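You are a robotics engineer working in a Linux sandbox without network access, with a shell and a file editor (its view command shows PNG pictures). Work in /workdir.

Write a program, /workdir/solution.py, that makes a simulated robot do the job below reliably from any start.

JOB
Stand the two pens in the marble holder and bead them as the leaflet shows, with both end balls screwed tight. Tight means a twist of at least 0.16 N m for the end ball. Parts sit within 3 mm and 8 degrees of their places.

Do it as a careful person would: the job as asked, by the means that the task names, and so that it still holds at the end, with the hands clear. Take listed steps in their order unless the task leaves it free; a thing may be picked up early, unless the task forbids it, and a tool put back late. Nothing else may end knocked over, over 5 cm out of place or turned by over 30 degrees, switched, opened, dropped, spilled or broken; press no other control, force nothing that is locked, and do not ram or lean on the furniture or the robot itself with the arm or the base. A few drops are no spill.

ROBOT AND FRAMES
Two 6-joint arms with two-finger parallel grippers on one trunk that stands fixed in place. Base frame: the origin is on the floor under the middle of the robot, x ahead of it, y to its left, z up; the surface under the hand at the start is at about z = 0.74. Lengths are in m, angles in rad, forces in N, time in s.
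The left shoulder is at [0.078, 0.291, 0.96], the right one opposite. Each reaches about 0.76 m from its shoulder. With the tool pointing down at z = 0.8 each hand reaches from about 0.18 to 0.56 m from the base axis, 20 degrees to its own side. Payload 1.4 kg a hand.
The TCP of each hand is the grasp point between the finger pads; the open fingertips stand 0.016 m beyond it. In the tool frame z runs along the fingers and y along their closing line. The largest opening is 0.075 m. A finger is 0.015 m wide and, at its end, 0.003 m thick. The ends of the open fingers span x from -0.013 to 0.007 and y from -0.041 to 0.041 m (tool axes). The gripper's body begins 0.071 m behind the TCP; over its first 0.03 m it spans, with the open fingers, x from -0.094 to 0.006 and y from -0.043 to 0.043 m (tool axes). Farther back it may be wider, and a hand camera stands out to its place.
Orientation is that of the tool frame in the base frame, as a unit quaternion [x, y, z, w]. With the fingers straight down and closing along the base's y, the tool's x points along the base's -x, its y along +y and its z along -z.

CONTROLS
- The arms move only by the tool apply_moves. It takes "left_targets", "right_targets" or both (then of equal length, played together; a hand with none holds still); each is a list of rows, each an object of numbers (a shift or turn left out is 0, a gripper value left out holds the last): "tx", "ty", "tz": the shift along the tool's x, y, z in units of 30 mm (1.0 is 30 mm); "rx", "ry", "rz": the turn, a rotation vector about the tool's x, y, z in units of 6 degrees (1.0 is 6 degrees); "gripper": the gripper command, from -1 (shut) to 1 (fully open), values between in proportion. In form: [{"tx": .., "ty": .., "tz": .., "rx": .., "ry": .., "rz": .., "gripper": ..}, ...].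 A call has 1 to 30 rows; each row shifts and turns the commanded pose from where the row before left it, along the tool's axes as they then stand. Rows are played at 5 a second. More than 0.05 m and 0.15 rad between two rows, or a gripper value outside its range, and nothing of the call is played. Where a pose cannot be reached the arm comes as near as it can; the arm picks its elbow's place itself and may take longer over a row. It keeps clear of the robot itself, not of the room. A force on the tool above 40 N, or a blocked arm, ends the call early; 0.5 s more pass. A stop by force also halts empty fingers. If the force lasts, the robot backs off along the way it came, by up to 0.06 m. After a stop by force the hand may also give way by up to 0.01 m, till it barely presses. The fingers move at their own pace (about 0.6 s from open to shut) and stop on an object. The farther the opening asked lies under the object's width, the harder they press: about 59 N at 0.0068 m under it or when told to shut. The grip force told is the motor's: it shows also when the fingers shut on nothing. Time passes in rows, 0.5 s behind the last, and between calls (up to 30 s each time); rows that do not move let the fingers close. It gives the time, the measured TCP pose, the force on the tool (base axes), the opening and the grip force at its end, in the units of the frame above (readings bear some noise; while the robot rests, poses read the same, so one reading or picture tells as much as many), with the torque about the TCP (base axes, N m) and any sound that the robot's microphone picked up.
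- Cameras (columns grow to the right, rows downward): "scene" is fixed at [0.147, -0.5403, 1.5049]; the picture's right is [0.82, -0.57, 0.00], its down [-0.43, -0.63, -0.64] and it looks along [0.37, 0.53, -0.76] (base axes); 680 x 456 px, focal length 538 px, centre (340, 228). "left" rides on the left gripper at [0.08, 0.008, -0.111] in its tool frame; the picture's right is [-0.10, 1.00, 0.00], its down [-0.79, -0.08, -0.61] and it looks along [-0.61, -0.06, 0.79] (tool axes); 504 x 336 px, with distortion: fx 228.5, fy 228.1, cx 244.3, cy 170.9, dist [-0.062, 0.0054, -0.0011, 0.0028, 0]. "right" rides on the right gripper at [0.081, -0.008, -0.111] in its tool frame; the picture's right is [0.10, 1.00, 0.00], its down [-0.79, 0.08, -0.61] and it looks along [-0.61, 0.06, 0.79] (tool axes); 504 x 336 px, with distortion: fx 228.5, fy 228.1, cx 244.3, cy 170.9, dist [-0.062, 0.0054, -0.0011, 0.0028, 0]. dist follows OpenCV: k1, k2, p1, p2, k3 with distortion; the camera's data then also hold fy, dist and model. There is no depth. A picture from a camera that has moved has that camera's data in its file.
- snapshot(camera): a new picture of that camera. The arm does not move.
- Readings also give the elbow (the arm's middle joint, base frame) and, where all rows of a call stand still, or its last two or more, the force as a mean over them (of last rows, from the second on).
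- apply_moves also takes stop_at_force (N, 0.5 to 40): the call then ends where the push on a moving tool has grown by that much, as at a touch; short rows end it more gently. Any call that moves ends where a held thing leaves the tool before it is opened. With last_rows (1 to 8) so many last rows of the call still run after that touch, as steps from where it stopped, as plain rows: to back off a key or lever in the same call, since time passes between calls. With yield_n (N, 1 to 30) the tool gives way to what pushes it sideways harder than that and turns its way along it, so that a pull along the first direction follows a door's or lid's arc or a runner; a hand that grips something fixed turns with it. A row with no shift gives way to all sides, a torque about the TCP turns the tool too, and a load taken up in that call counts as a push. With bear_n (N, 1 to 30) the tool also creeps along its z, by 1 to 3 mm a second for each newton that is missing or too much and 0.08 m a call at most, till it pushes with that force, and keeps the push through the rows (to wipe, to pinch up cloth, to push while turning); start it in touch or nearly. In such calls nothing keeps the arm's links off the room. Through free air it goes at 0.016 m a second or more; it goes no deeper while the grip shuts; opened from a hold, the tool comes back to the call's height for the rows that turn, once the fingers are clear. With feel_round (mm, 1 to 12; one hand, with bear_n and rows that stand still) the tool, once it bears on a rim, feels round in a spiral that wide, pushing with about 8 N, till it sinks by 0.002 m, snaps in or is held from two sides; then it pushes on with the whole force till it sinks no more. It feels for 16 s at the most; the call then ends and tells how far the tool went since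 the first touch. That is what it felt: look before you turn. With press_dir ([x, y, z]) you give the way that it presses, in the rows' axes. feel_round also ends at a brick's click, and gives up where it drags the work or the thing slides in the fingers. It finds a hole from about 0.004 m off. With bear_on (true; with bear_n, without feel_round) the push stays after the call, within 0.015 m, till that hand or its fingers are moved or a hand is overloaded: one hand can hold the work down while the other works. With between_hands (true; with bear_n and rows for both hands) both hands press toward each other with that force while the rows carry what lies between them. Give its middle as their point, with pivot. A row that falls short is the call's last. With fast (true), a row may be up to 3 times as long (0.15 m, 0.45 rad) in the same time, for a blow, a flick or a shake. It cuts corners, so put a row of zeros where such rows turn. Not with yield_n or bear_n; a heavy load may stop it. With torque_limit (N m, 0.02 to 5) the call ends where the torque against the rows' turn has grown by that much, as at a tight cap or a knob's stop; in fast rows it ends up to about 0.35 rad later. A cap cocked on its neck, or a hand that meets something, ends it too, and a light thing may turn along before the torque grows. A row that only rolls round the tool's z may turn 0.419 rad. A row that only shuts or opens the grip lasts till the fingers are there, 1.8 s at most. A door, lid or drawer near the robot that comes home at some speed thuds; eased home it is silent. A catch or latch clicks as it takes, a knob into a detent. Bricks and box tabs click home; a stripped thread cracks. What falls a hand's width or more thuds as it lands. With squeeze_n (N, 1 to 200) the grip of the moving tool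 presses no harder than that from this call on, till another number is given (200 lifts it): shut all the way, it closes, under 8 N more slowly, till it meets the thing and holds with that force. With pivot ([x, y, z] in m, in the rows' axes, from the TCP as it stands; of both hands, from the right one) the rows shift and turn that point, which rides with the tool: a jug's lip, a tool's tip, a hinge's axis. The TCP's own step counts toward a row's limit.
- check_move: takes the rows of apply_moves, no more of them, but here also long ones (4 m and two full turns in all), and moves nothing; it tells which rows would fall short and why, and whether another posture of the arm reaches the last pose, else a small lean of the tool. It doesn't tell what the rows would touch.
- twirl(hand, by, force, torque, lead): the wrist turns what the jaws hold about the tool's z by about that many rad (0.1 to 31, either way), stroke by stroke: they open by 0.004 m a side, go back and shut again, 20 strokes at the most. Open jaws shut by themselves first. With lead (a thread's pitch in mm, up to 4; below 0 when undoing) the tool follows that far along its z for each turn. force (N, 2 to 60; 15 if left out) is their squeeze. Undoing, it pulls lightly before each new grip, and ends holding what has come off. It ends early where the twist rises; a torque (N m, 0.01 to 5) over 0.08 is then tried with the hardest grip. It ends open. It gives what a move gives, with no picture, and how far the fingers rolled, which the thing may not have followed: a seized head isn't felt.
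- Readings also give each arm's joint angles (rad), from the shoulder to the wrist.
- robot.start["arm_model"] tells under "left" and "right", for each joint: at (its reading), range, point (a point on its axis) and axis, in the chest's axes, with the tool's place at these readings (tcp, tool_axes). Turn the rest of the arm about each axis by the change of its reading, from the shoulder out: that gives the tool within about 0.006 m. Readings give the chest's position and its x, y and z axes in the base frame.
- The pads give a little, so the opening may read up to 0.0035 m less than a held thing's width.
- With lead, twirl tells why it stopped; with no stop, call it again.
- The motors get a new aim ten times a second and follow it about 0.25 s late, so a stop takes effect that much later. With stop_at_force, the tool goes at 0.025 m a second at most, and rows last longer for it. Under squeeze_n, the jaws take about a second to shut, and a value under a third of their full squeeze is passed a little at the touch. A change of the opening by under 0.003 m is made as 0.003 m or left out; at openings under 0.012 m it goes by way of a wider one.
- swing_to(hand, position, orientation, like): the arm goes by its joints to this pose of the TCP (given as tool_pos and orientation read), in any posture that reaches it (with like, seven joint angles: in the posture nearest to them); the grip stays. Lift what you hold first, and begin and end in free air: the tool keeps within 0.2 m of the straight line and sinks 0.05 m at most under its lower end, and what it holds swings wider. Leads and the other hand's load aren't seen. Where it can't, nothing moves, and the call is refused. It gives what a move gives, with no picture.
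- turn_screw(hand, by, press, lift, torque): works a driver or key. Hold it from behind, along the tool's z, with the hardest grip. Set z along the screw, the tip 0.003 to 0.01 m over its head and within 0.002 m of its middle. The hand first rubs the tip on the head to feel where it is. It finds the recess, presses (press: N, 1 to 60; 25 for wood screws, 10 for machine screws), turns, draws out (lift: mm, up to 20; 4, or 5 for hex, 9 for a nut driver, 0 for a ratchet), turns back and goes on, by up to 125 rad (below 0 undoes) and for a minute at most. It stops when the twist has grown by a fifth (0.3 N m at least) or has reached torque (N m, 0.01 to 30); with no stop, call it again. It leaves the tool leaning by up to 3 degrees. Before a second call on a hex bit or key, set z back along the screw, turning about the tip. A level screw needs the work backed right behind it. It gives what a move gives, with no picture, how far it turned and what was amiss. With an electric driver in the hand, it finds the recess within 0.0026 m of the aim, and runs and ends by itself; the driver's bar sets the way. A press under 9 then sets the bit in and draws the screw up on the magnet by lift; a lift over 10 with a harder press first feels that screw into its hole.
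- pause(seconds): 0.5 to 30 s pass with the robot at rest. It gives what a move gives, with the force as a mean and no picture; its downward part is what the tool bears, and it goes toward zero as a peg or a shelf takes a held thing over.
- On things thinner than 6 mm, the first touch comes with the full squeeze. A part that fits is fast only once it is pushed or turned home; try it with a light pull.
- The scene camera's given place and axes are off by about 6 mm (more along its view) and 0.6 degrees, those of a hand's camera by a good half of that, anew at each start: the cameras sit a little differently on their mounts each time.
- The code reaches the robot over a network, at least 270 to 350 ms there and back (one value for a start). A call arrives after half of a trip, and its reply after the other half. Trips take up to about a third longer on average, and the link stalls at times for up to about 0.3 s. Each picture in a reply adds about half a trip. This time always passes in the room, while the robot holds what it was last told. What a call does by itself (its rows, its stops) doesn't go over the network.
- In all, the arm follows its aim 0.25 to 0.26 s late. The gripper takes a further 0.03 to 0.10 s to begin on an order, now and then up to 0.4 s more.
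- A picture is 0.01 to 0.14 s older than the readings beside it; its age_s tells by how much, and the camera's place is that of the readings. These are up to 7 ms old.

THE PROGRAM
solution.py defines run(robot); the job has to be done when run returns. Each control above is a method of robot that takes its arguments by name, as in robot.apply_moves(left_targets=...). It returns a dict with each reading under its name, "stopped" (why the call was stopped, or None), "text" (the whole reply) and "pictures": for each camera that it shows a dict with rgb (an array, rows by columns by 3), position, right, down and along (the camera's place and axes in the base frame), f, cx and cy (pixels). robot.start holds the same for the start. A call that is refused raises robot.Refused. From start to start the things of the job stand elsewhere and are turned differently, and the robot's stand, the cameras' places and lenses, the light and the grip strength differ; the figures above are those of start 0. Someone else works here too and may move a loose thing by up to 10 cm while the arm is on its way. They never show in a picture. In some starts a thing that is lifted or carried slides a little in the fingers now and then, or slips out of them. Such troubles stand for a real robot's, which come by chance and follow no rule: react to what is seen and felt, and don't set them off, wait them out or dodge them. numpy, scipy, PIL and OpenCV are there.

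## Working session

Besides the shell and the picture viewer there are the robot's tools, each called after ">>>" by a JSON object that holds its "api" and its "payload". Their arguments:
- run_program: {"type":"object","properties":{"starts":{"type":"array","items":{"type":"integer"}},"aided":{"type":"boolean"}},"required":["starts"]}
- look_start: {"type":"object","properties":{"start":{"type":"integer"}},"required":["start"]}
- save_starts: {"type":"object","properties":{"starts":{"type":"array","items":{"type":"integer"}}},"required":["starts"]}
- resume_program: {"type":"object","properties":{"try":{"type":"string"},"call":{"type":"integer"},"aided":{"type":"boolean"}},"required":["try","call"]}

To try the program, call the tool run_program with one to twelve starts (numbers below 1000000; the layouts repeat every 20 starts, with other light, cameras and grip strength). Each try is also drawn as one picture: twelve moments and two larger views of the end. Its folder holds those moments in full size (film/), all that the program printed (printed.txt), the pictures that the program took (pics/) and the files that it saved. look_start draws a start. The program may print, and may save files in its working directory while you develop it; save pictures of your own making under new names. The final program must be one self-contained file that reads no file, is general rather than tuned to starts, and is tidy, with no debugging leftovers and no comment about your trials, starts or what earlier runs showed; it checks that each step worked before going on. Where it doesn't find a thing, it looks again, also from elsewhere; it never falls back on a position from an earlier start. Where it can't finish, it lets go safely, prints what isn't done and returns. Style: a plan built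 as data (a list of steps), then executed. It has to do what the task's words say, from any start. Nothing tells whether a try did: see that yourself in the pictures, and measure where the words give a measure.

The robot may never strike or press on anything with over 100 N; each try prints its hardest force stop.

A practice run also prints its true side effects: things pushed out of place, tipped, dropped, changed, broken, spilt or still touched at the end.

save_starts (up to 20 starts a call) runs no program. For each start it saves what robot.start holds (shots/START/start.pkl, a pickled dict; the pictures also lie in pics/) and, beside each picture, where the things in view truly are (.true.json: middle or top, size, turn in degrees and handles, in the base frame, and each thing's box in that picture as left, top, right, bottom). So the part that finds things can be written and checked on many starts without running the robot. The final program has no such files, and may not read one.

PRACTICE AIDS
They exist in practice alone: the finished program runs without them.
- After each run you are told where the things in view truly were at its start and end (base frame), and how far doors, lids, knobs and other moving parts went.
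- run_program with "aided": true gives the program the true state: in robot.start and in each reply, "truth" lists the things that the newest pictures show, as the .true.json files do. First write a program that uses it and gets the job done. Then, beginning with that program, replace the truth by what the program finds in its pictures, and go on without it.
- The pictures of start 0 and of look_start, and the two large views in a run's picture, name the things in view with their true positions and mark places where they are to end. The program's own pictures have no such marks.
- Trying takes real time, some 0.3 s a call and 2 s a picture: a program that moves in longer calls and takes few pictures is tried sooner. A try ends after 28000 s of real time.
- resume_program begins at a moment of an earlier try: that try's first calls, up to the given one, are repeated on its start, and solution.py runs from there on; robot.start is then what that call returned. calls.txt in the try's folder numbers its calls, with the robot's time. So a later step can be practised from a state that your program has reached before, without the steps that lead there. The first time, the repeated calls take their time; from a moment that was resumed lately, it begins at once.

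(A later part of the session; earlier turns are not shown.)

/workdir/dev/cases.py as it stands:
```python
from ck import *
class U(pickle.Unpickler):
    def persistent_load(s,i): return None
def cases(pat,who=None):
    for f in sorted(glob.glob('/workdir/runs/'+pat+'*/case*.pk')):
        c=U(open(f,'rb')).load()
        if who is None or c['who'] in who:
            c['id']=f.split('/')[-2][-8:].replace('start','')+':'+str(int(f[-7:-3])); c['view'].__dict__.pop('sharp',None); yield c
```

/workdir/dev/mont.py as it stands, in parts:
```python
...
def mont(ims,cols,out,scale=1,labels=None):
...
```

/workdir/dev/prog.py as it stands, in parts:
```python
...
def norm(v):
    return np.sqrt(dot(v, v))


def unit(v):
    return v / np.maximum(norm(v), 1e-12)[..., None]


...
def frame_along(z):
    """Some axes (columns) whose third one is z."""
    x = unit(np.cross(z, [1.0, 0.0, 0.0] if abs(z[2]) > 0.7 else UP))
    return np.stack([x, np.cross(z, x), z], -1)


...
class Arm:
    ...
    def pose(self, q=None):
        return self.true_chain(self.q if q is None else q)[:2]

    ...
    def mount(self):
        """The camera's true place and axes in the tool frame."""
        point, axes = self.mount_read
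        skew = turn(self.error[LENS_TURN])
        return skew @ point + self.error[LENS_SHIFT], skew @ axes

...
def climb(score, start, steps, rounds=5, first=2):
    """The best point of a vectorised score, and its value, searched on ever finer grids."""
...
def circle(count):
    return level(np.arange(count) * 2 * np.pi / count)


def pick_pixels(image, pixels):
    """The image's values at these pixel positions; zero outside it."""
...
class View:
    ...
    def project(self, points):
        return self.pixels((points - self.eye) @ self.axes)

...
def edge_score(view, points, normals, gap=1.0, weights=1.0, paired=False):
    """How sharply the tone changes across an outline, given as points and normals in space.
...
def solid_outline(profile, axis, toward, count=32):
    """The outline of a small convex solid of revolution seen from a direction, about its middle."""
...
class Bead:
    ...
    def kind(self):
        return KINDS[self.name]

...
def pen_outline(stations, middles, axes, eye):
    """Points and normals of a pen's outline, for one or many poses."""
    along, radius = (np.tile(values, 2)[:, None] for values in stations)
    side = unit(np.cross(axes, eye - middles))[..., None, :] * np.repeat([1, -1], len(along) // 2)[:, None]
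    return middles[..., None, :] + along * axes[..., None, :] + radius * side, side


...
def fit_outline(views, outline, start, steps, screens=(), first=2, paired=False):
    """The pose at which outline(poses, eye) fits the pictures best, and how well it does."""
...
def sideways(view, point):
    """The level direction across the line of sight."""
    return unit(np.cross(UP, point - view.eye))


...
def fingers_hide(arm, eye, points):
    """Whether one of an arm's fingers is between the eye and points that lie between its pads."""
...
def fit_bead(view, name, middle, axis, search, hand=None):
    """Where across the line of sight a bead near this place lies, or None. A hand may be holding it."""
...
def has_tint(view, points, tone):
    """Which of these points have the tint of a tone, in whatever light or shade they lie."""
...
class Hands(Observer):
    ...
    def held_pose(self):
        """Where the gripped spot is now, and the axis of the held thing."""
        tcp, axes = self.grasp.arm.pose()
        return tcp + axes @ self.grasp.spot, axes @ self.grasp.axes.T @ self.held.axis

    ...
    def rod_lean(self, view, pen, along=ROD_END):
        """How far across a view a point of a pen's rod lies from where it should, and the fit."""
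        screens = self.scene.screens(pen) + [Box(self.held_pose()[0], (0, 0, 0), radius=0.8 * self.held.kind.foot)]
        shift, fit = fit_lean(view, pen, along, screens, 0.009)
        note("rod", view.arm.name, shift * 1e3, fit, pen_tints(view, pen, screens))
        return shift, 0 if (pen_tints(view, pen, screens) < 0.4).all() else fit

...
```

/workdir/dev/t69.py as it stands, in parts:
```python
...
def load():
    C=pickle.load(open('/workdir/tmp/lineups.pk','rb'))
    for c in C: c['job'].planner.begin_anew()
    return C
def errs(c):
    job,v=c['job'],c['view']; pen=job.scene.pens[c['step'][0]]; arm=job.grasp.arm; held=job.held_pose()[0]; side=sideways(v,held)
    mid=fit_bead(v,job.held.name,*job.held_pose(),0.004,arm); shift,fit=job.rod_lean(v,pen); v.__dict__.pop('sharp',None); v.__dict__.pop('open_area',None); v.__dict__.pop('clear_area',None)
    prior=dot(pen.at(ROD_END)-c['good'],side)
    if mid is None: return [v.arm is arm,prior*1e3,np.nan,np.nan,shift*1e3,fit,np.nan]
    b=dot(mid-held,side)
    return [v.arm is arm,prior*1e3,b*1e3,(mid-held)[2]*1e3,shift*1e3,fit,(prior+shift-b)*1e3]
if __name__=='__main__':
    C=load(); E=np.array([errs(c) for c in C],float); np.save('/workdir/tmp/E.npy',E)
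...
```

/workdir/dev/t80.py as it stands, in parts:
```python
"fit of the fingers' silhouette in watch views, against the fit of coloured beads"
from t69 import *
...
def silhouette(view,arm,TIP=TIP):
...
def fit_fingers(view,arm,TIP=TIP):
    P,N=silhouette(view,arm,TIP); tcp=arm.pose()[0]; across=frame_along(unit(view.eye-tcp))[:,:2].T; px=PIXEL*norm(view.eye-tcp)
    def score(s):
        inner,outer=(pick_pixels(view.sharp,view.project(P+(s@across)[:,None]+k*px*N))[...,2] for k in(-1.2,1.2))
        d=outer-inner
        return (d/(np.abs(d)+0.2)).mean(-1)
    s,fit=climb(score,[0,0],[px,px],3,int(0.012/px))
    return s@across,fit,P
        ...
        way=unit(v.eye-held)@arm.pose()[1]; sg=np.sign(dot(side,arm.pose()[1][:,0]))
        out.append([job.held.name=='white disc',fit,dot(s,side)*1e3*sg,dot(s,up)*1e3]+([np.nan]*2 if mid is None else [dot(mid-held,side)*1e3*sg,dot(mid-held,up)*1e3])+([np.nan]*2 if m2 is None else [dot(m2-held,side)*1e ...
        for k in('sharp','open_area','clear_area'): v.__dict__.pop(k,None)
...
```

View /workdir/tmp/a.png

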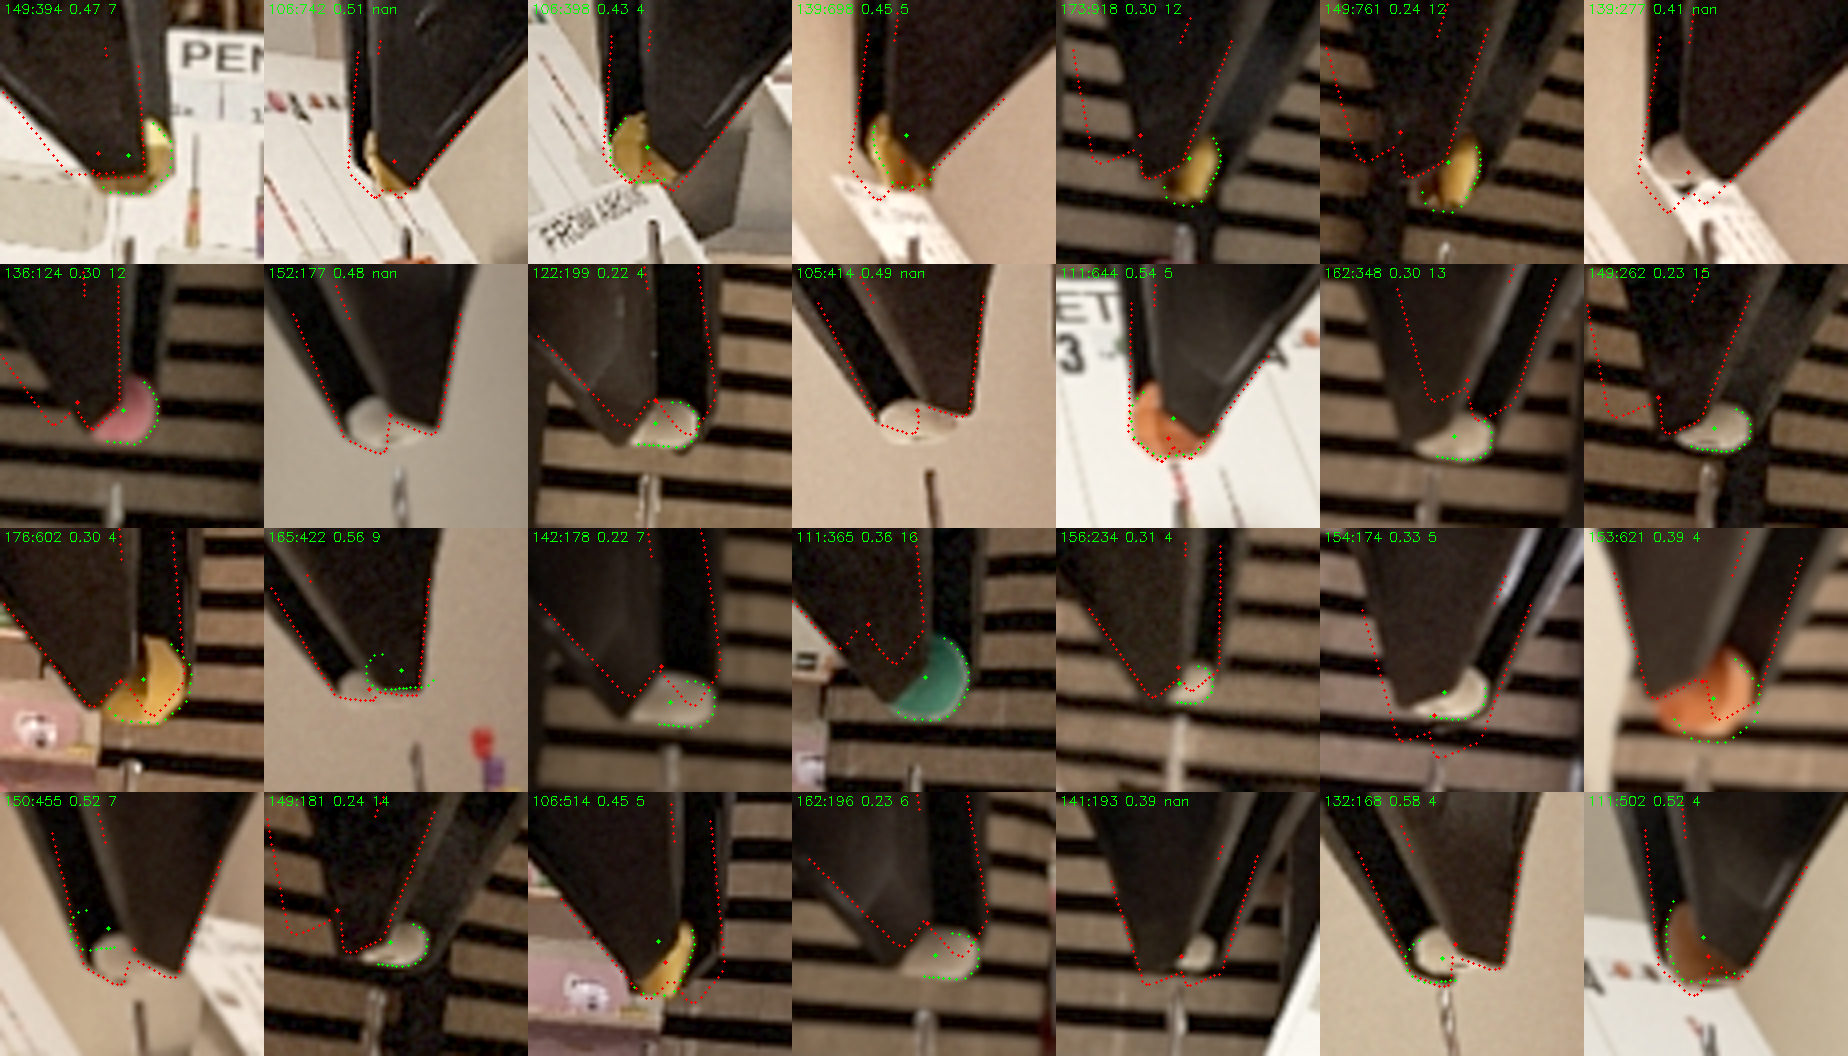

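```bash
cd /workdir/dev; cat > t82.py <<'E'
"fits the fingertip's corners to watch views with a light background"
from t80 import *
from scipy.optimize import minimize
E=np.load('/workdir/tmp/F.npy'); C=[c for c in load() if c['view'].arm is not c['job'].grasp.arm]
seen=set(); S=[]
for c,e in zip(C,E):
    if e[1]>0.42 and (c['run'],c['span'][1]) not in seen:
        seen.add((c['run'],c['span'][1])); S.append(c)
S=S[::2]; print(len(S))
def tip(p):
    xf,zf,xb,zb,t0,t1,xs,t2,t3=p
    return np.array([[xf,0,zf],[xf,t0,zf],[xb,0,zb],[xb,t1,zb],[xf,0,-11],[xf,t2,-11],[xs,0,-11],[xs,t3,-11]])/1000
for c in S: c['s']=fit_fingers(c['view'],c['job'].grasp.arm)[0]
def value(p):
    tot=0
    for c in S:
        job,view=c['job'],c['view']; arm=job.grasp.arm; P,N=silhouette(view,arm,tip(p)); tcp=arm.pose()[0]; held=job.held_pose()[0]
        keep=(norm(np.cross(P-held,unit(held-view.eye)))>job.held.kind.width/2+0.001)|(dot(P-held,unit(held-view.eye))<0); P,N=P[keep],N[keep]
        across=frame_along(unit(view.eye-tcp))[:,:2].T; px=PIXEL*norm(view.eye-tcp)
        def score(s):
            inner,outer=(pick_pixels(view.sharp,view.project(P+c['s']+(s@across)[:,None]+k*px*N))[...,2] for k in(-1.2,1.2)); d=outer-inner
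            return (d/(np.abs(d)+0.4)).mean(-1)
        tot+=climb(score,[0,0],[px,px],2,3)[1]
    return tot/len(S)
p=np.array([5.2,16,-4.5,15.5,3.3,2.5,-23,8.4,2.5]); best=value(p); print(best)
for step in(1.5,0.8,0.4):
    for k in range(9):
        for d in(step,-step):
            while True:
                q=p.copy(); q[k]+=d; v=value(q)
                if v<=best+1e-4: break
                p,best=q,v
    print(p,best,flush=True)
E
timeout 550 python3 t82.py
```

```text
91
0.39088055
[  6.7  14.5  -4.5  14.    3.3   4.  -23.    6.9  11.5] 0.45344585
[  5.9  14.5  -4.5  14.    2.5   4.  -23.    6.9  12.3] 0.45845744
[  5.5  14.1  -4.5  14.    2.1   4.  -23.    6.9  12.7] 0.46013886
```

```bash
cd /workdir/dev; cat > t83.py <<'E'
"joint fit of fingers and bead in watch views"
from t69 import *
import cv2,t80
TIP=np.array([[5.5,0,16],[5.5,2.3,16],[-4.5,0,16],[-4.5,3.8,16],[5.5,0,-9],[5.5,7,-9],[-23,0,-9],[-23,12,-9]])/1000
def joint(view,arm,name,held,axis,wb=1.0,wt=0.2,reach=0.009,pen=0.0,gap=1.5):
    P,N=t80.silhouette(view,arm,TIP); toward=unit(view.eye-held); kind=KINDS[name]
    keep=(norm(np.cross(P-held,toward))>kind.width/2+0.001)|(dot(P-held,toward)>0); P,N=P[keep],N[keep]
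    B,M=solid_outline(kind.profile,axis,toward); seen=~fingers_hide(arm,view.eye,held+B)
    inner=held+np.vstack([0.75*B,0.45*B]); inner=inner[~fingers_hide(arm,view.eye,inner)]
    across=frame_along(toward)[:,:2].T; px=PIXEL*norm(view.eye-held)
    def score(s):
        d=(s@across)[:,None]
        a,b=(pick_pixels(view.sharp,view.project(P+d+k*px*N))[...,2] for k in(-gap,gap)); step=b-a
        total=(step/(np.abs(step)+0.2)).mean(-1)+wb*edge_score(view,held+B+d,M,gap,seen)
        if len(inner): total=total+wt*has_tint(view,inner+d,kind.tone).sum(-1)/32
        return total-pen*(norm(s)/0.01)**2
    s,fit=climb(score,[0,0],[px,px],2,int(reach/px))
    return s@across,fit,P
def forget(v):
    for k in('sharp','open_area','clear_area'): v.__dict__.pop(k,None)
if __name__=='__main__':
    C=[c for c in load() if c['view'].arm is not c['job'].grasp.arm]; out=[]
    seen={}; 
    for c in C: seen.setdefault((c['run'],c['span'][1],c['tryno']),c)
    C=[c for c in seen.values() if c['tryno']==len(c['span'][2])-1 or c['tryno']==0]; print(len(C))
    variants=[dict(),dict(wb=2),dict(wt=0.1),dict(wt=0),dict(pen=0.1),dict(pen=0.1,gap=2),dict(wb=1.5,pen=0.1,wt=0.1)]
    for c in C:
        job,v=c['job'],c['view']; arm=job.grasp.arm; held,axis=job.held_pose(); side=sideways(v,held); pen=job.scene.pens[c['step'][0]]
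        shift,fit=job.rod_lean(v,pen); want=dot(pen.at(ROD_END)-c['good'],side)+shift
        mid=fit_bead(v,job.held.name,held,axis,0.004,arm); row=[job.held.name=='white disc',c['tryno']==len(c['span'][2])-1,fit,want,np.nan if mid is None else dot(mid-held,side)]
        for kw in variants:
            s,f,_=joint(v,arm,job.held.name,held,axis,**kw); v.eye=v.eye-s; m2=fit_bead(v,job.held.name,held,axis,0.001,arm); v.eye=v.eye+s
            row+=[dot(s,side),dot(s,side)+(0 if m2 is None else dot(m2-held,side)),f]
        out.append(row); forget(v)
    E=np.array(out,float); pickle.dump((E,[c['id'] for c in C]),open('/workdir/tmp/G.pk','wb'))
    for w in(0,1):
        e=E[(E[:,0]==w)&(E[:,2]>0.2)]; print('white' if w else 'coloured',len(e))
        for k in [4]+[5+3*i+j for i in range(len(variants)) for j in(0,1)]:
            x=np.abs(e[:,3]-e[:,k])*1e3; print('  ',k,np.nanpercentile(x,[50,80,90]).round(2),'>2',(x>2).sum(),'>3',(x>3).sum(),'>5',(x>5).sum(),'none',np.isnan(x).sum())
E
python3 t83.py
```

```text
435
coloured 349
   4 [0.54 1.5  2.27] >2 43 >3 22 >5 5 none 4
   5 [1.34 2.56 3.34] >2 118 >3 50 >5 7 none 0
   6 [0.78 1.8  2.64] >2 58 >3 26 >5 6 none 0
   8 [1.25 2.37 3.11] >2 98 >3 39 >5 8 none 0
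   9 [0.66 1.74 2.5 ] >2 53 >3 25 >5 6 none 0
   11 [1.34 2.56 3.37] >2 119 >3 51 >5 10 none 0
   12 [0.78 1.82 2.76] >2 61 >3 29 >5 9 none 0
   14 [1.34 2.57 3.37] >2 119 >3 51 >5 10 none 0
   15 [0.78 1.84 2.76] >2 62 >3 28 >5 9 none 0
   17 [1.36 2.56 3.33] >2 117 >3 47 >5 7 none 0
   18 [0.75 1.79 2.6 ] >2 56 >3 25 >5 6 none 0
   20 [1.44 2.67 3.38] >2 121 >3 49 >5 8 none 0
   21 [0.76 1.82 2.58] >2 60 >3 27 >5 6 none 0
   23 [1.29 2.45 3.19] >2 107 >3 39 >5 7 none 0
   24 [0.72 1.76 2.54] >2 53 >3 25 >5 6 none 0
white 86
   4 [0.48 1.41 2.69] >2 12 >3 6 >5 4 none 13
   5 [2.36 3.77 5.25] >2 46 >3 30 >5 11 none 0
   6 [1.28 3.56 5.31] >2 34 >3 23 >5 10 none 0
   8 [1.82 3.43 4.93] >2 39 >3 23 >5 8 none 0
   9 [1.12 2.89 4.61] >2 30 >3 17 >5 7 none 0
   11 [2.2  3.73 5.25] >2 45 >3 28 >5 11 none 0
   12 [1.2  3.48 5.31] >2 32 >3 21 >5 10 none 0
   14 [2.24 3.73 5.25] >2 45 >3 28 >5 11 none 0
   15 [1.2  3.56 5.31] >2 31 >3 21 >5 10 none 0
   17 [2.03 3.49 5.2 ] >2 43 >3 26 >5 10 none 0
   18 [1.   3.39 4.85] >2 27 >3 19 >5 8 none 0
   20 [2.2  3.61 5.4 ] >2 48 >3 29 >5 10 none 0
   21 [1.31 3.39 5.2 ] >2 29 >3 20 >5 9 none 0
   23 [1.95 3.29 4.67] >2 42 >3 22 >5 9 none 0
   24 [0.95 2.64 4.7 ] >2 27 >3 16 >5 7 none 0
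```

```bash
cd /workdir/dev; cat > t84.py <<'E'
from t83 import *
E,ids=pickle.load(open('/workdir/tmp/G.pk','rb')); C={c['id']:c for c in load()}
w,k,lo=int(sys.argv[1]),int(sys.argv[2]),float(sys.argv[3]); x=np.nan_to_num(np.abs(E[:,3]-E[:,k])*1e3,nan=9); ims=[];lab=[]
for i in [i for i in np.argsort(-x) if E[i,0]==w and x[i]>lo and E[i,2]>0.2][:28]:
    c=C[ids[i]]; job,v=c['job'],c['view']; arm=job.grasp.arm; held,axis=job.held_pose(); side=sideways(v,held)
    s,fit,P=joint(v,arm,job.held.name,held,axis,wb=1.5,pen=0.1,wt=0.1); mid=fit_bead(v,job.held.name,held,axis,0.004,arm)
    Z=4.5; p=v.project(held+0.002*UP); x0,y0=int(p[0])-29,int(p[1])-29
    im=cv2.resize(cv2.copyMakeBorder(v.rgb[...,::-1],100,100,100,100,0)[y0+100:y0+158,x0+100:x0+158],None,fx=Z,fy=Z,interpolation=cv2.INTER_CUBIC); im=(255*(im/255.)**0.7).astype(np.uint8)
    def dot_(P,col,r=1):
        for q in np.atleast_2d(v.project(P)): cv2.circle(im,tuple(((q-[x0,y0]+.5)*Z).astype(int).tolist()),r,col,-1)
    pts=solid_outline(job.held.kind.profile,axis,unit(v.eye-held))[0]; vis=~fingers_hide(arm,v.eye,held+pts); dot_(P+s,(0,0,255)); dot_(held+s,(0,0,255),2); dot_((held+s+pts)[vis],(0,0,255))
    if mid is not None: dot_((mid+pts)[vis],(0,255,0)); dot_(mid,(0,255,0),2)
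    dot_(held+E[i,3]*side-0.007*UP,(255,0,0),3)
    ims.append(np.ascontiguousarray(im[::-1,::-1])); lab.append(f"{c['id'][-8:]} {fit:.2f} {x[i]:.0f}")
mont(ims,7,'/workdir/tmp/a.png',1.0,lab)
E
python3 t84.py 1 23 2.5
```

```text
(no output)
```

View /workdir/tmp/a.png

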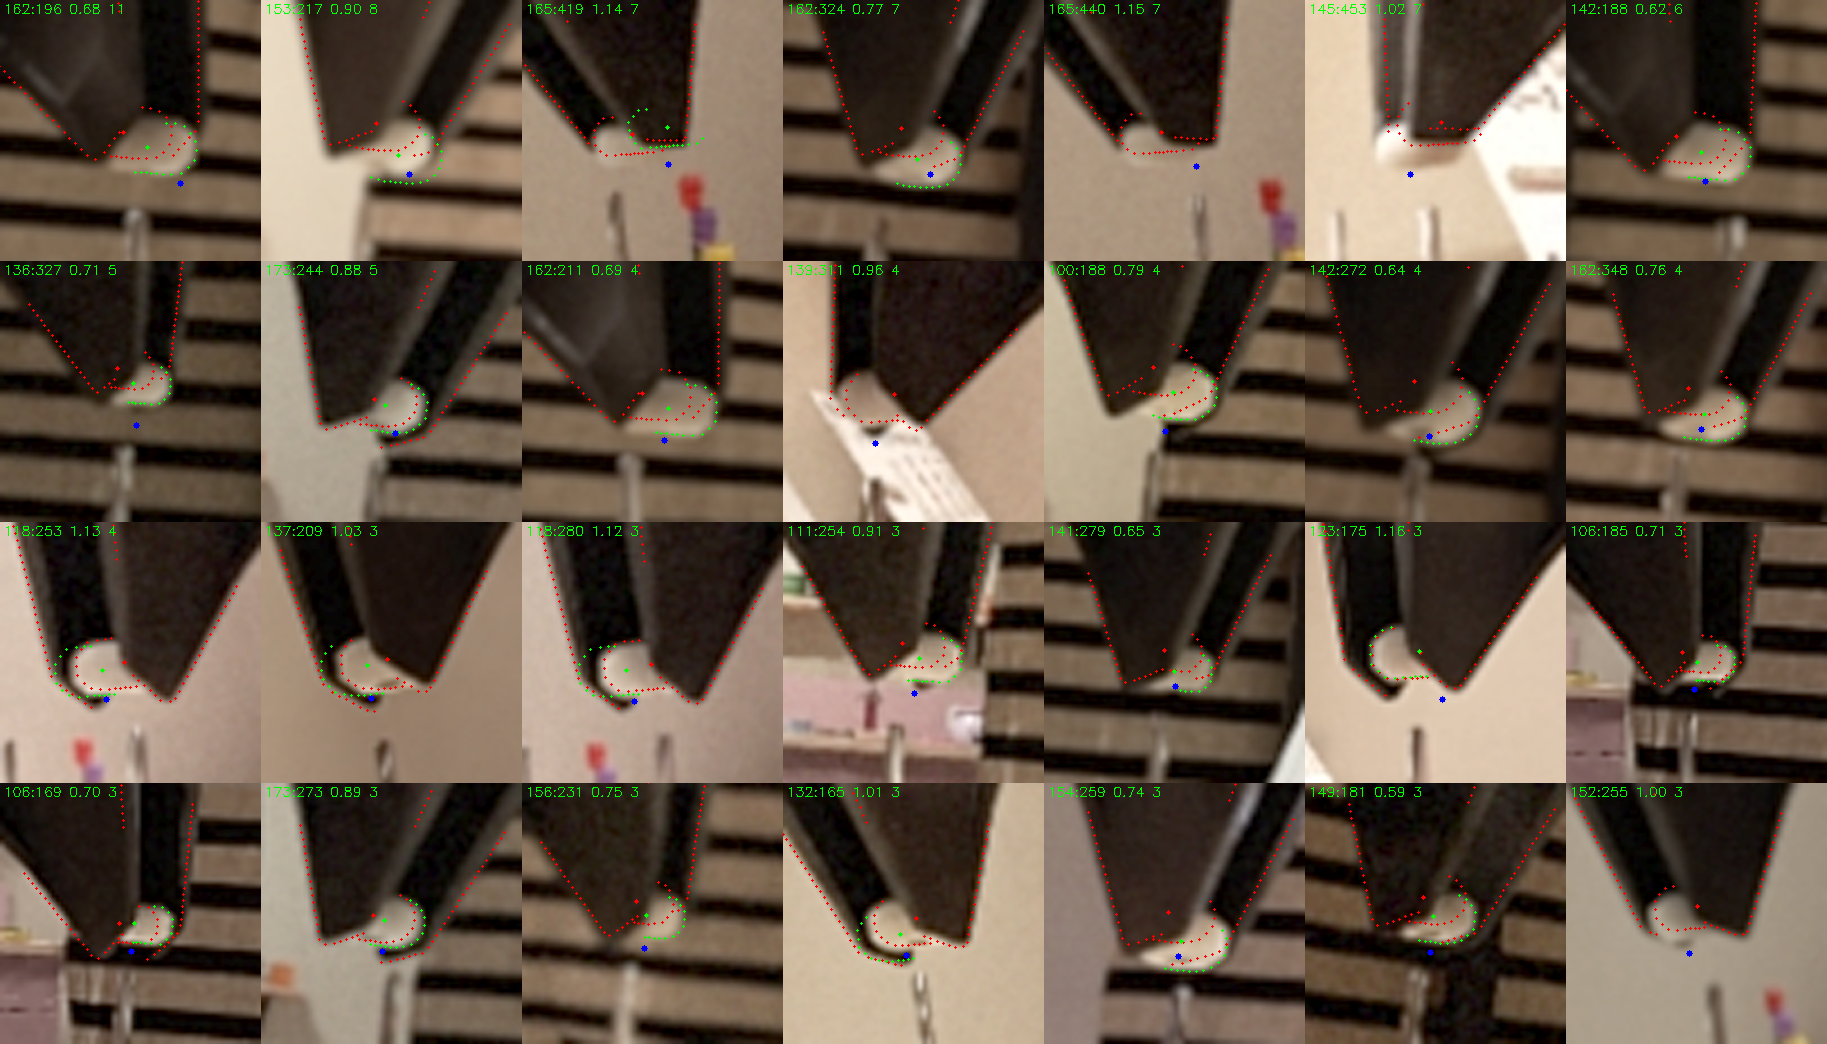

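```bash
cd /workdir/dev; cat > t85.py <<'E'
"two-stage fit of fingers and bead in watch views"
from t83 import *
def second(view,arm,name,held,axis,s,P,base=0.15,pt=0.002,pu=0.012,soft=0.12,wt=0.0):
    kind=KINDS[name]; toward=unit(view.eye-held); tcp,axes=arm.pose(); eye=view.eye.copy(); view.eye=eye-s
    px=PIXEL*norm(view.eye-held); B,M=solid_outline(kind.profile,axis,toward)
    ray=unit(((held-tcp)@axes-arm.mount()[0])*[1,0,1]); ways=np.array([ray,np.cross(ray,[0,1,0])])@axes.T
    Pn,N=t80.silhouette(view,arm,TIP); dark=np.median(pick_pixels(view.sharp,view.project(Pn-2.5*px*N))[...,2])
    def score(c):
        pts=held+(c@ways)[:,None]+B; seen=~fingers_hide(arm,view.eye,pts.reshape(-1,3)).reshape(len(c),-1)
        a,b=(pick_pixels(view.sharp,view.project(pts+k*px*M)) for k in(-1.1,1.1)); step=norm(a-b)
        unlike=np.clip((a[...,2]-dark+norm(a[...,:2]-pick_dark))/soft-0.5,0,1)
        return (seen*(unlike*step/(step+0.2)-base)).mean(-1)-(c*1e3)**2@[pt,pu]/2
    pick_dark=np.median(pick_pixels(view.sharp,view.project(Pn-2.5*px*N))[...,:2],0)
    c,fit=climb(score,[0,0],[0.0007,0.0005],2,8); view.eye=eye
    return held+s+c@ways,fit,c
if __name__=='__main__':
    E0,ids=pickle.load(open('/workdir/tmp/G.pk','rb')); C={c['id']:c for c in load()}; out=[]
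    variants=[dict(),dict(base=0.25),dict(soft=0.2),dict(pt=0.001,pu=0.005),dict(pt=0.004,pu=0.02),dict(soft=0.25,pt=0.001,pu=0.005)]
    for i,e in zip(ids,E0):
        c=C[i]; job,v=c['job'],c['view']; arm=job.grasp.arm; held,axis=job.held_pose(); side=sideways(v,held); row=list(e[:5])
        s,f,P=joint(v,arm,job.held.name,held,axis,wb=1.0,pen=0.1,wt=0.1)
        for kw in variants:
            m,fit,cc=second(v,arm,job.held.name,held,axis,s,P,**kw); row+=[dot(m-held,side),fit,*cc]
        out.append(row); forget(v)
    E=np.array(out,float); pickle.dump((E,ids),open('/workdir/tmp/H.pk','wb'))
    for w in(0,1):
        e=E[(E[:,0]==w)&(E[:,2]>0.2)]; print('white' if w else 'coloured',len(e))
        for k in [4]+[5+4*i for i in range(len(variants))]:
            x=np.abs(e[:,3]-e[:,k])*1e3; print('  ',k,np.nanpercentile(x,[50,80,90]).round(2),'>2',(x>2).sum(),'>3',(x>3).sum(),'>5',(x>5).sum(),'none',np.isnan(x).sum(),'vs old',np.nanpercentile(np.abs(e[:,4]-e[:,k])*1e3,[50,90]).round(2),'t,u',np.percentile(e[:,k+2:k+4]*1e3,[5,50,95],axis=0).T.round(1).ravel(),'fit',np.percentile(e[:,k+1],[1,10,50]).round(2))
E
python3 t85.py
```

```text
coloured 349
   4 [0.54 1.5  2.27] >2 43 >3 22 >5 5 none 4 vs old [0. 0.] t,u [242.4 298.6 356.3   0.4   2.    5. ] fit [-0. -0.  0.]
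   5 [0.65 1.61 2.45] >2 55 >3 25 >5 3 none 0 vs old [0.21 0.72] t,u [ 0.4  2.   5.  -0.8  0.2  1.1] fit [0.21 0.25 0.3 ]
   9 [0.63 1.61 2.43] >2 54 >3 24 >5 3 none 0 vs old [0.18 0.62] t,u [ 0.3  1.9  5.  -0.8  0.1  1.1] fit [0.15 0.19 0.24]
   13 [0.65 1.66 2.43] >2 54 >3 24 >5 3 none 0 vs old [0.2 0.7] t,u [ 0.4  2.   5.  -0.9  0.1  1.1] fit [0.21 0.25 0.3 ]
   17 [0.68 1.67 2.56] >2 58 >3 26 >5 4 none 0 vs old [0.2 0.8] t,u [ 0.5  2.1  5.2 -0.9  0.2  1.3] fit [0.22 0.26 0.31]
   21 [0.63 1.57 2.34] >2 48 >3 22 >5 3 none 0 vs old [0.2  0.62] t,u [ 0.3  1.8  4.7 -0.7  0.1  0.9] fit [0.2  0.24 0.29]
   25 [0.69 1.66 2.48] >2 53 >3 23 >5 4 none 0 vs old [0.2  0.81] t,u [ 0.5  2.   5.2 -1.   0.1  1.2] fit [0.22 0.26 0.3 ]
white 86
   4 [0.48 1.41 2.69] >2 12 >3 6 >5 4 none 13 vs old [0. 0.] t,u [135.6 229.1 309.3   0.9   3.1   6.4] fit [-0. -0.  0.]
   5 [0.95 2.19 3.77] >2 21 >3 14 >5 4 none 0 vs old [0.37 2.21] t,u [ 0.9  3.1  6.4 -1.8  0.   1.5] fit [0.11 0.15 0.23]
   9 [0.66 1.97 3.62] >2 17 >3 12 >5 3 none 0 vs old [0.34 1.99] t,u [ 0.7  2.6  6.4 -1.9  0.   1.4] fit [0.06 0.1  0.17]
   13 [0.78 2.03 3.66] >2 18 >3 13 >5 5 none 0 vs old [0.4  2.03] t,u [ 0.9  2.9  6.4 -1.8  0.   1.4] fit [0.11 0.15 0.23]
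   17 [0.95 2.28 3.84] >2 22 >3 13 >5 4 none 0 vs old [0.37 2.47] t,u [ 1.   3.4  6.4 -1.9  0.1  1.6] fit [0.11 0.16 0.24]
   21 [0.71 1.87 3.57] >2 16 >3 12 >5 4 none 0 vs old [0.45 2.04] t,u [ 0.8  2.6  6.4 -1.6  0.   1.2] fit [0.11 0.14 0.21]
   25 [0.76 2.1  3.47] >2 19 >3 11 >5 3 none 0 vs old [0.38 2.51] t,u [ 0.9  3.2  6.4 -1.9 -0.1  1.6] fit [0.11 0.15 0.23]
```

```bash
cd /workdir/dev; sed -i 's/^TIP=.*/TIP=np.array([[6,0,14.3],[6,2.3,14.3],[-4,0,14.3],[-4,3.8,14.3],[6,0,-11],[6,7,-11],[-22.5,0,-11],[-22.5,12,-11]])\/1000/' t83.py; sed -i 's/variants=\[dict(),dict(base.*/variants=[dict(base=0.25,soft=0.2,pt=0.003,pu=0.02),dict(base=0.3,soft=0.3,pt=0.003,pu=0.02),dict(base=0.2,soft=0.2,pt=0.005,pu=0.03)]/' t85.py; python3 t85.py; cat > t86.py <<'E'
from t85 import *
E,ids=pickle.load(open('/workdir/tmp/H.pk','rb')); C={c['id']:c for c in load()}
w,k,lo=int(sys.argv[1]),5,float(sys.argv[2]); x=np.nan_to_num(np.abs(E[:,3]-E[:,k])*1e3,nan=9); ims=[];lab=[]
for i in [i for i in np.argsort(-x) if E[i,0]==w and x[i]>lo and E[i,2]>0.2][:21]:
    c=C[ids[i]]; job,v=c['job'],c['view']; arm=job.grasp.arm; held,axis=job.held_pose(); side=sideways(v,held)
    s,fit,P=joint(v,arm,job.held.name,held,axis,wb=1.0,pen=0.1,wt=0.1); mid,fit,cc=second(v,arm,job.held.name,held,axis,s,P,base=0.25,soft=0.2,pt=0.003,pu=0.02)
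    Z=4.5; p=v.project(held-0.002*UP); x0,y0=int(p[0])-29,int(p[1])-29
    im=cv2.resize(cv2.copyMakeBorder(v.rgb[...,::-1],100,100,100,100,0)[y0+100:y0+158,x0+100:x0+158],None,fx=Z,fy=Z,interpolation=cv2.INTER_CUBIC); im=(255*(im/255.)**0.7).astype(np.uint8)
    def dot_(P,col,r=1):
        for q in np.atleast_2d(v.project(P)): cv2.circle(im,tuple(((q-[x0,y0]+.5)*Z).astype(int).tolist()),r,col,-1)
    pts=solid_outline(job.held.kind.profile,axis,unit(v.eye-held))[0]; vis=~fingers_hide(arm,v.eye,mid-s+pts); dot_(P+s,(0,0,255))
    dot_((mid+pts)[vis],(0,255,0)); dot_(mid,(0,255,0),2)
    dot_(held+E[i,3]*side-0.007*UP,(255,0,0),3)
    ims.append(np.ascontiguousarray(im[::-1,::-1])); lab.append(f"{c['id'][-8:]} {fit:.2f} {x[i]:.0f} t{c['tryno']}/{len(c['span'][2])}")
mont(ims,7,'/workdir/tmp/a.png',1.0,lab)
E
python3 t86.py 1 1.7
```

```text
coloured 349
   4 [0.54 1.5  2.27] >2 43 >3 22 >5 5 none 4 vs old [0. 0.] t,u [173.2 228.6 273.8  -0.7   0.6   3.1] fit [-0. -0.  0.]
   5 [0.59 1.54 2.43] >2 55 >3 28 >5 5 none 0 vs old [0.17 0.65] t,u [-0.7  0.6  3.1 -0.5  0.2  1. ] fit [0.11 0.18 0.23]
   9 [0.58 1.5  2.38] >2 50 >3 25 >5 5 none 0 vs old [0.16 0.55] t,u [-0.7  0.5  3.  -0.6  0.2  1. ] fit [0.09 0.15 0.2 ]
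   13 [0.58 1.52 2.33] >2 53 >3 26 >5 5 none 0 vs old [0.21 0.79] t,u [-0.7  0.6  2.9 -0.4  0.2  0.9] fit [0.12 0.21 0.25]
white 86
   4 [0.48 1.41 2.69] >2 12 >3 6 >5 4 none 13 vs old [0. 0.] t,u [ 56.5 154.4 243.1  -0.7   1.3   3.4] fit [-0. -0.  0.]
   5 [0.59 2.03 3.54] >2 19 >3 11 >5 4 none 0 vs old [0.32 2.06] t,u [-0.7  1.3  3.4 -0.7  0.2  1. ] fit [0.03 0.07 0.15]
   9 [0.6  1.79 3.49] >2 16 >3 10 >5 4 none 0 vs old [0.31 2.13] t,u [-0.7  1.2  2.9 -0.8  0.1  0.9] fit [0.01 0.03 0.13]
   13 [0.87 2.03 3.57] >2 18 >3 11 >5 4 none 0 vs old [0.38 2.09] t,u [-0.5  1.2  3.4 -0.6  0.2  0.8] fit [0.05 0.09 0.18]
```

View /workdir/tmp/a.png

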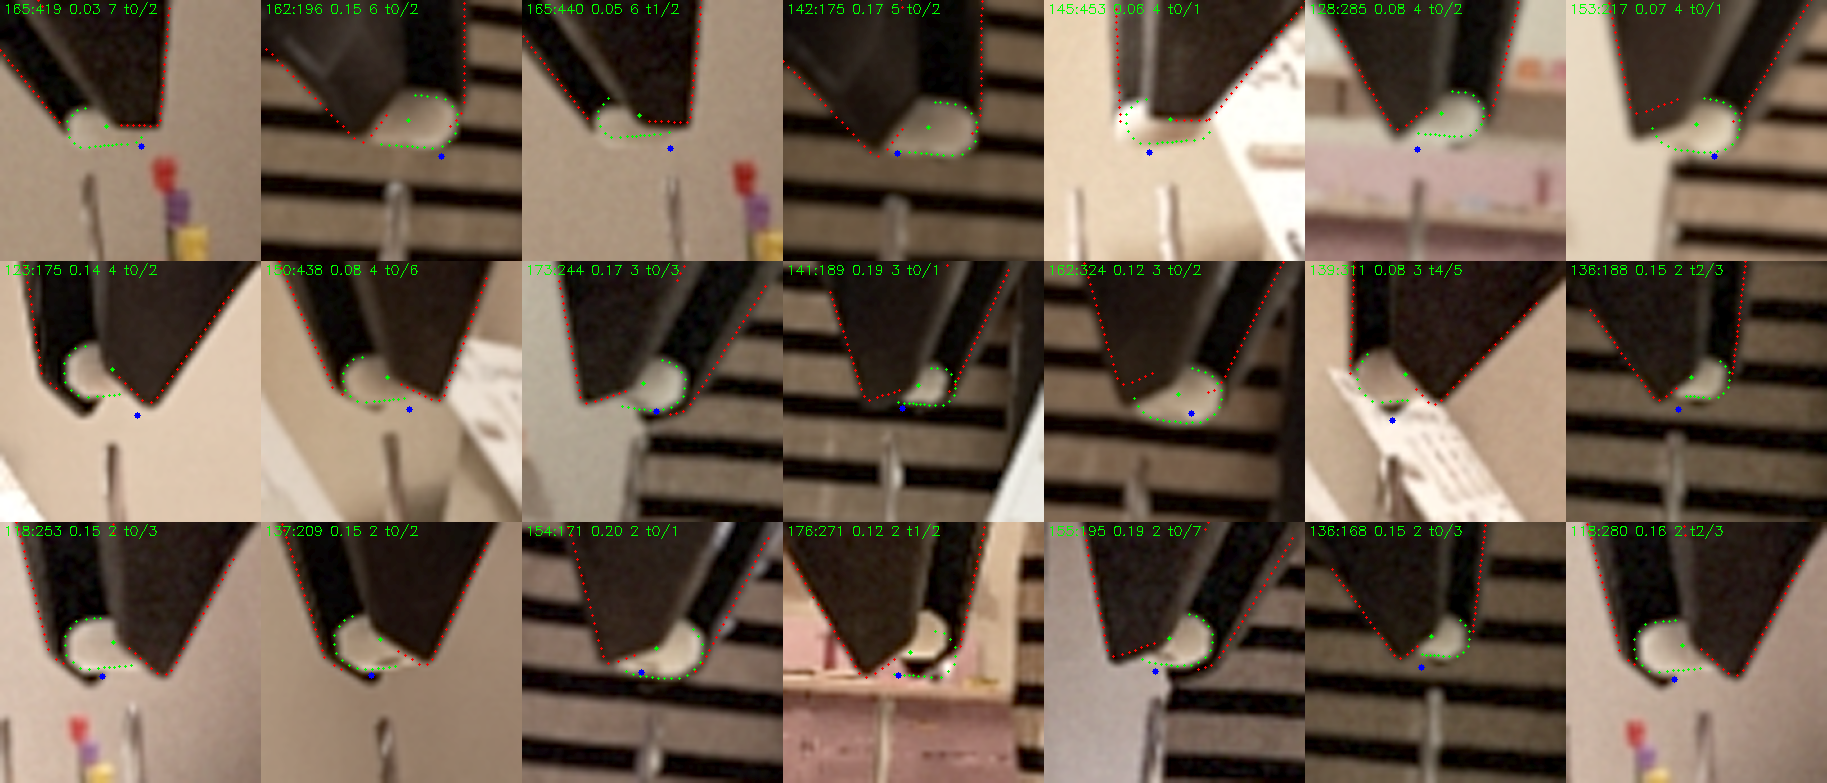

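```bash
cd /workdir/dev; cat > t87.py <<'E'
"rod fits: lean and shift, free and restricted"
from t85 import *
def lean2(view,pen,along,screens,reach,lean):
    stations,side=pen.stations(),sideways(view,pen.middle)
    points,normals=pen_outline(stations,pen.middle,pen.axis,view.eye); levers=np.tile(stations[0]-along,2); n=int(reach/0.0006)
    if lean: share=np.stack([1+0*levers,levers/0.11]); steps=[0.0006,lean/n]
    else: share=np.stack([1-levers/levers[0],levers/levers[0]]); steps=[0.0006]*2
    s,fit=fit_outline([view],lambda s,_:(points+(s@share)[...,None]*side,normals),np.zeros(2),steps,screens,n,True)
    return s[0],(s[1] if lean else s[1]-s[0]),fit
if __name__=='__main__':
    C=load(); seen={}
    for c in C: seen.setdefault((c['run'],c['span'][1],c['tryno'],c['view'].arm.name),c)
    C=[c for c in seen.values() if c['tryno']==len(c['span'][2])-1 or c['tryno']==0]; out=[]
    for c in C:
        job,v=c['job'],c['view']; arm=job.grasp.arm; held,axis=job.held_pose(); side=sideways(v,held); pen=job.scene.pens[c['step'][0]]
        screens=job.scene.screens(pen)+[Box(held,(0,0,0),radius=0.8*job.held.kind.foot)]
        a=lean2(v,pen,ROD_END,screens,0.009,0); s=np.zeros(3)
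        if v.arm is not arm: s=joint(v,arm,job.held.name,held,axis,wb=1.0,pen=0.1,wt=0.1)[0]
        v.eye=v.eye-dot(s,side)*side; b=lean2(v,pen,ROD_END,screens,0.009,0.0045); forget(v)
        out.append([v.arm is arm,*a,b[0]+dot(s,side),*b[1:],dot(s,side)])
    E=np.array(out,float); pickle.dump((E,[c['id'] for c in C]),open('/workdir/tmp/I.pk','wb')); Q=[50,90,95,99,100]
    for own in(1,0):
        e=E[E[:,0]==own]; print('own' if own else 'watch',len(e),'shift',np.percentile(abs(e[:,1])*1e3,Q).round(1),'rel',np.percentile(abs(e[:,4]-e[:,7])*1e3,Q).round(1),'lean',np.percentile(abs(e[:,2])*1e3,Q).round(1),'fit',np.percentile(e[:,3],[0,1,5,50]).round(2))
    for c,e in zip(C,E):
        if abs(e[1]-e[4])>0.0012 or e[6]<0.25: print(c['id'],c['step'][1],(e*[1,1e3,1e3,1,1e3,1e3,1,1e3]).round(2))
E
python3 t87.py
```

```text
own 435 shift [1.4 3.2 4.6 6.7 8.9] rel [1.4 3.2 4.5 6.4 8.9] lean [1.  2.3 2.9 4.8 8.4] fit [0.   0.22 0.37 0.48]
watch 435 shift [ 1.5  4.   4.7  5.6 10.2] rel [1.4 3.5 4.1 5.6 8.6] lean [0.8 2.8 3.2 4.  4.9] fit [0.34 0.37 0.41 0.5 ]
105:400 white disc [ 1.    3.6  -4.37  0.39  2.2   3.03  0.39  0.  ]
118:402 pink round [ 1.    6.72 -5.84  0.47  5.44  4.56  0.47  0.  ]
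137:992 end ball [1. 0. 0. 0. 0. 0. 0. 0.]
137:1004 end ball [1. 0. 0. 0. 0. 0. 0. 0.]
155:331 green melon [ 1.   -7.08  8.39  0.24 -3.78 -4.94  0.24  0.  ]
155:344 green melon [ 1.   -1.59  2.1   0.21 -1.59 -2.17  0.21  0.  ]
173:272 white disc [ 1.    0.95 -0.31  0.36  2.4   2.04  0.35  0.  ]
173:411 white disc [0.   1.97 1.59 0.5  5.   2.16 0.49 1.63]
176:1253 end ball [1. 0. 0. 0. 0. 0. 0. 0.]
176:1263 end ball [1. 0. 0. 0. 0. 0. 0. 0.]
```

```bash
cd /workdir/dev; grep -E "^(2[12][0-9]|23[0-9]) " ../runs/047_start145/notes.txt | grep -E "rod|bead|line up" | cut -c1-110 | head -20; python3 t79.py 049_start173:411,272,787,803,853 049_start176:742,743
```

```text
216 424 rod right 1.52 0.393 [1]
217 424 rod left -8.21 0.39 [1]
226 446 bead pink round right 1 0.642 1 [-0.024 0.736 0.444]
226 446 rod right -0.336 0.39 [1]
226 446 bead pink round left 0.531 0.608 1 [2.1 -0.3 -0.4]
226 446 rod left -3.98 0.341 [1]
226 446 line up [-6.8 -6.5 -0.7]
229 449 bead pink round right 1 0.633 1 [-0.105 0.765 0.392]
229 449 rod right -1.3 0.402 [1]
229 449 bead pink round left 0.562 0.59 1 [1.5 -0.3 -0.6]
229 449 rod left -2.83 0.338 [1]
229 449 line up [1.4 -0.4 1.3]Traceback (most recent call last):
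  File "/workdir/dev/t79.py", line 8, in <module>
    c=U(open(f'{d}/case{int(call):04d}.pk','rb')).load(); job,v=c['job'],c['view']; v.__dict__.pop('sharp',None)
        ~~~~^^^^^^^^^^^^^^^^^^^^^^^^^^^^^^^^^^^^
FileNotFoundError: [Errno 2] No such file or directory: '/workdir/runs/049_start173/case0787.pk'
```

```bash
cd /workdir/dev; awk '$1>=770 && $1<=856' ../runs/049_start173/notes.txt | grep -E "line up|lowered|before|picked|watched" | cut -c1-110;  awk '$1>=705 && $1<=778' ../runs/049_start176/notes.txt | grep -E "line up|lowered|rod|picked|watched" | cut -c1-110 | head -30
```

```text
771 1186 line up [-2 -1 -1.1]
777 1194 before [1 -0.3 -4.1] [0.497 -0.868 0]
778 1196 lowered 23.1 [-2.2 0.8 -0.9] [0.4 0.1 -5.9]
781 1197 line up [0.15 0.769 -0.924]
787 1205 before [0.3 -0.2 -4.4] [0.497 -0.868 0]
788 1206 lowered 24.6 [-3.9 2.1 -0.6] [0.2 -0.9 -4.4]
791 1207 line up [1.7 -0.8 1.7]
794 1209 line up [-1.6 -0.2 -1.4]
798 1212 line up [0.2 1.7 0.6]
803 1218 before [-0 0.4 -5.5] [0.497 -0.868 0]
804 1220 lowered 23.4 [-0.4 -0.2 0.4] [1.1 -0.7 -5.6]
807 1221 line up [1.7 0.2 1.7]
810 1223 line up [-1.1 -0.9 -1.4]
811 1226 before [-0.3 0.3 -5.2] [0.497 -0.868 0]
812 1227 lowered 23.6 [-1.7 0.4 -0.4] [0.2 0.5 -5.4]
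815 1228 line up [2.5 -1.7 1.2]
818 1230 line up [0.149 -0.111 -0.35]
821 1234 before [0.2 0.3 -5] [0.497 -0.868 0]
822 1236 lowered 22.3 [-3.7 1.4 -1.8] [-0.1 -0.2 -6.7]
826 1238 line up [0.882 0.311 0.77]
829 1243 before [0.4 0.2 -5] [0.497 -0.868 0]
830 1244 lowered 23.3 [-0.1 -0.5 1] [-0.1 -0.3 -5.7]
834 1246 line up [-1.5 -0.6 -0.3]
837 1248 line up [0.638 -0.857 0.569]
841 1254 before [-0.1 -0.1 -5.1] [0.497 -0.868 0]
842 1255 lowered 22.2 [-4.2 2.5 -2] [0.8 -0.7 -6.8]
845 1256 line up [0.963 -0.737 -0.209]
847 1259 before [-0.2 0.3 -5.2] [0.497 -0.868 0]
848 1261 lowered 20.9 [-4.8 1.6 -0.9] [0 -0.4 -8.1]
851 1263 line up [-0.2 0.8 -1.2]
853 1266 before [-0.3 -0.2 -5.7] [0.497 -0.868 0]
854 1268 lowered 0.0113 [2.8 -0.7 1.2] [-0.9 0.3 -29]
710 1117 picked orange hexagon left [1.6 0 11.8] 18
710 1117 watched 0.0219 0 -70.2 4
713 1125 rod left -2.22 0.508 [nan nan nan 1]
714 1125 rod right -1.32 0.545 [1 1 1 1]
717 1128 rod left 0.576 0.405 [nan nan nan nan]
717 1128 rod right -1.2 0.539 [1 1 1 1]
717 1128 line up [0.5 0.3 -1.6]
720 1133 lowered 22 [-5.6 1.8 -2.3] [-0.2 0 -7]
723 1134 rod left -2.32 0.4 [nan nan nan nan]
723 1134 rod right -0.182 0.547 [1 1 1 1]
723 1134 line up [-1.9 -2.4 -0.3]
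726 1136 rod left -1.27 0.369 [nan nan nan nan]
726 1136 rod right -1.02 0.546 [1 1 1 1]
726 1136 line up [0.066 -0.93 -0.17]
733 1145 lowered 17.7 [8 -2.9 -0.1] [0 -0.3 -11.3]
736 1147 rod left -0.367 0.367 [nan nan nan nan]
736 1147 rod right 0.624 0.56 [1 0.933 1 1]
736 1147 line up [-0.4 2.4 1.1]
739 1149 rod left 0.701 0.387 [nan nan nan nan]
739 1149 rod right -0.936 0.55 [1 0.933 1 1]
739 1149 line up [1.1 0 -0.3]
744 1156 lowered 20.7 [4.9 -2.9 0.9] [1.2 -0.1 -8.3]
748 1158 rod left 1.9 0.411 [nan nan nan nan]
748 1158 rod right -4.06 0.563 [1 1 0.933 1]
748 1158 line up [2.6 -2.1 -0.7]
752 1161 rod left 0.725 0.393 [nan nan nan nan]
752 1161 rod right -3.94 0.573 [1 0.933 1 1]
752 1161 line up [-0.5 -2 -0.8]
755 1163 rod left 0.696 0.383 [nan nan nan nan]
755 1163 rod right -3.89 0.559 [1 0.933 1 1]
```

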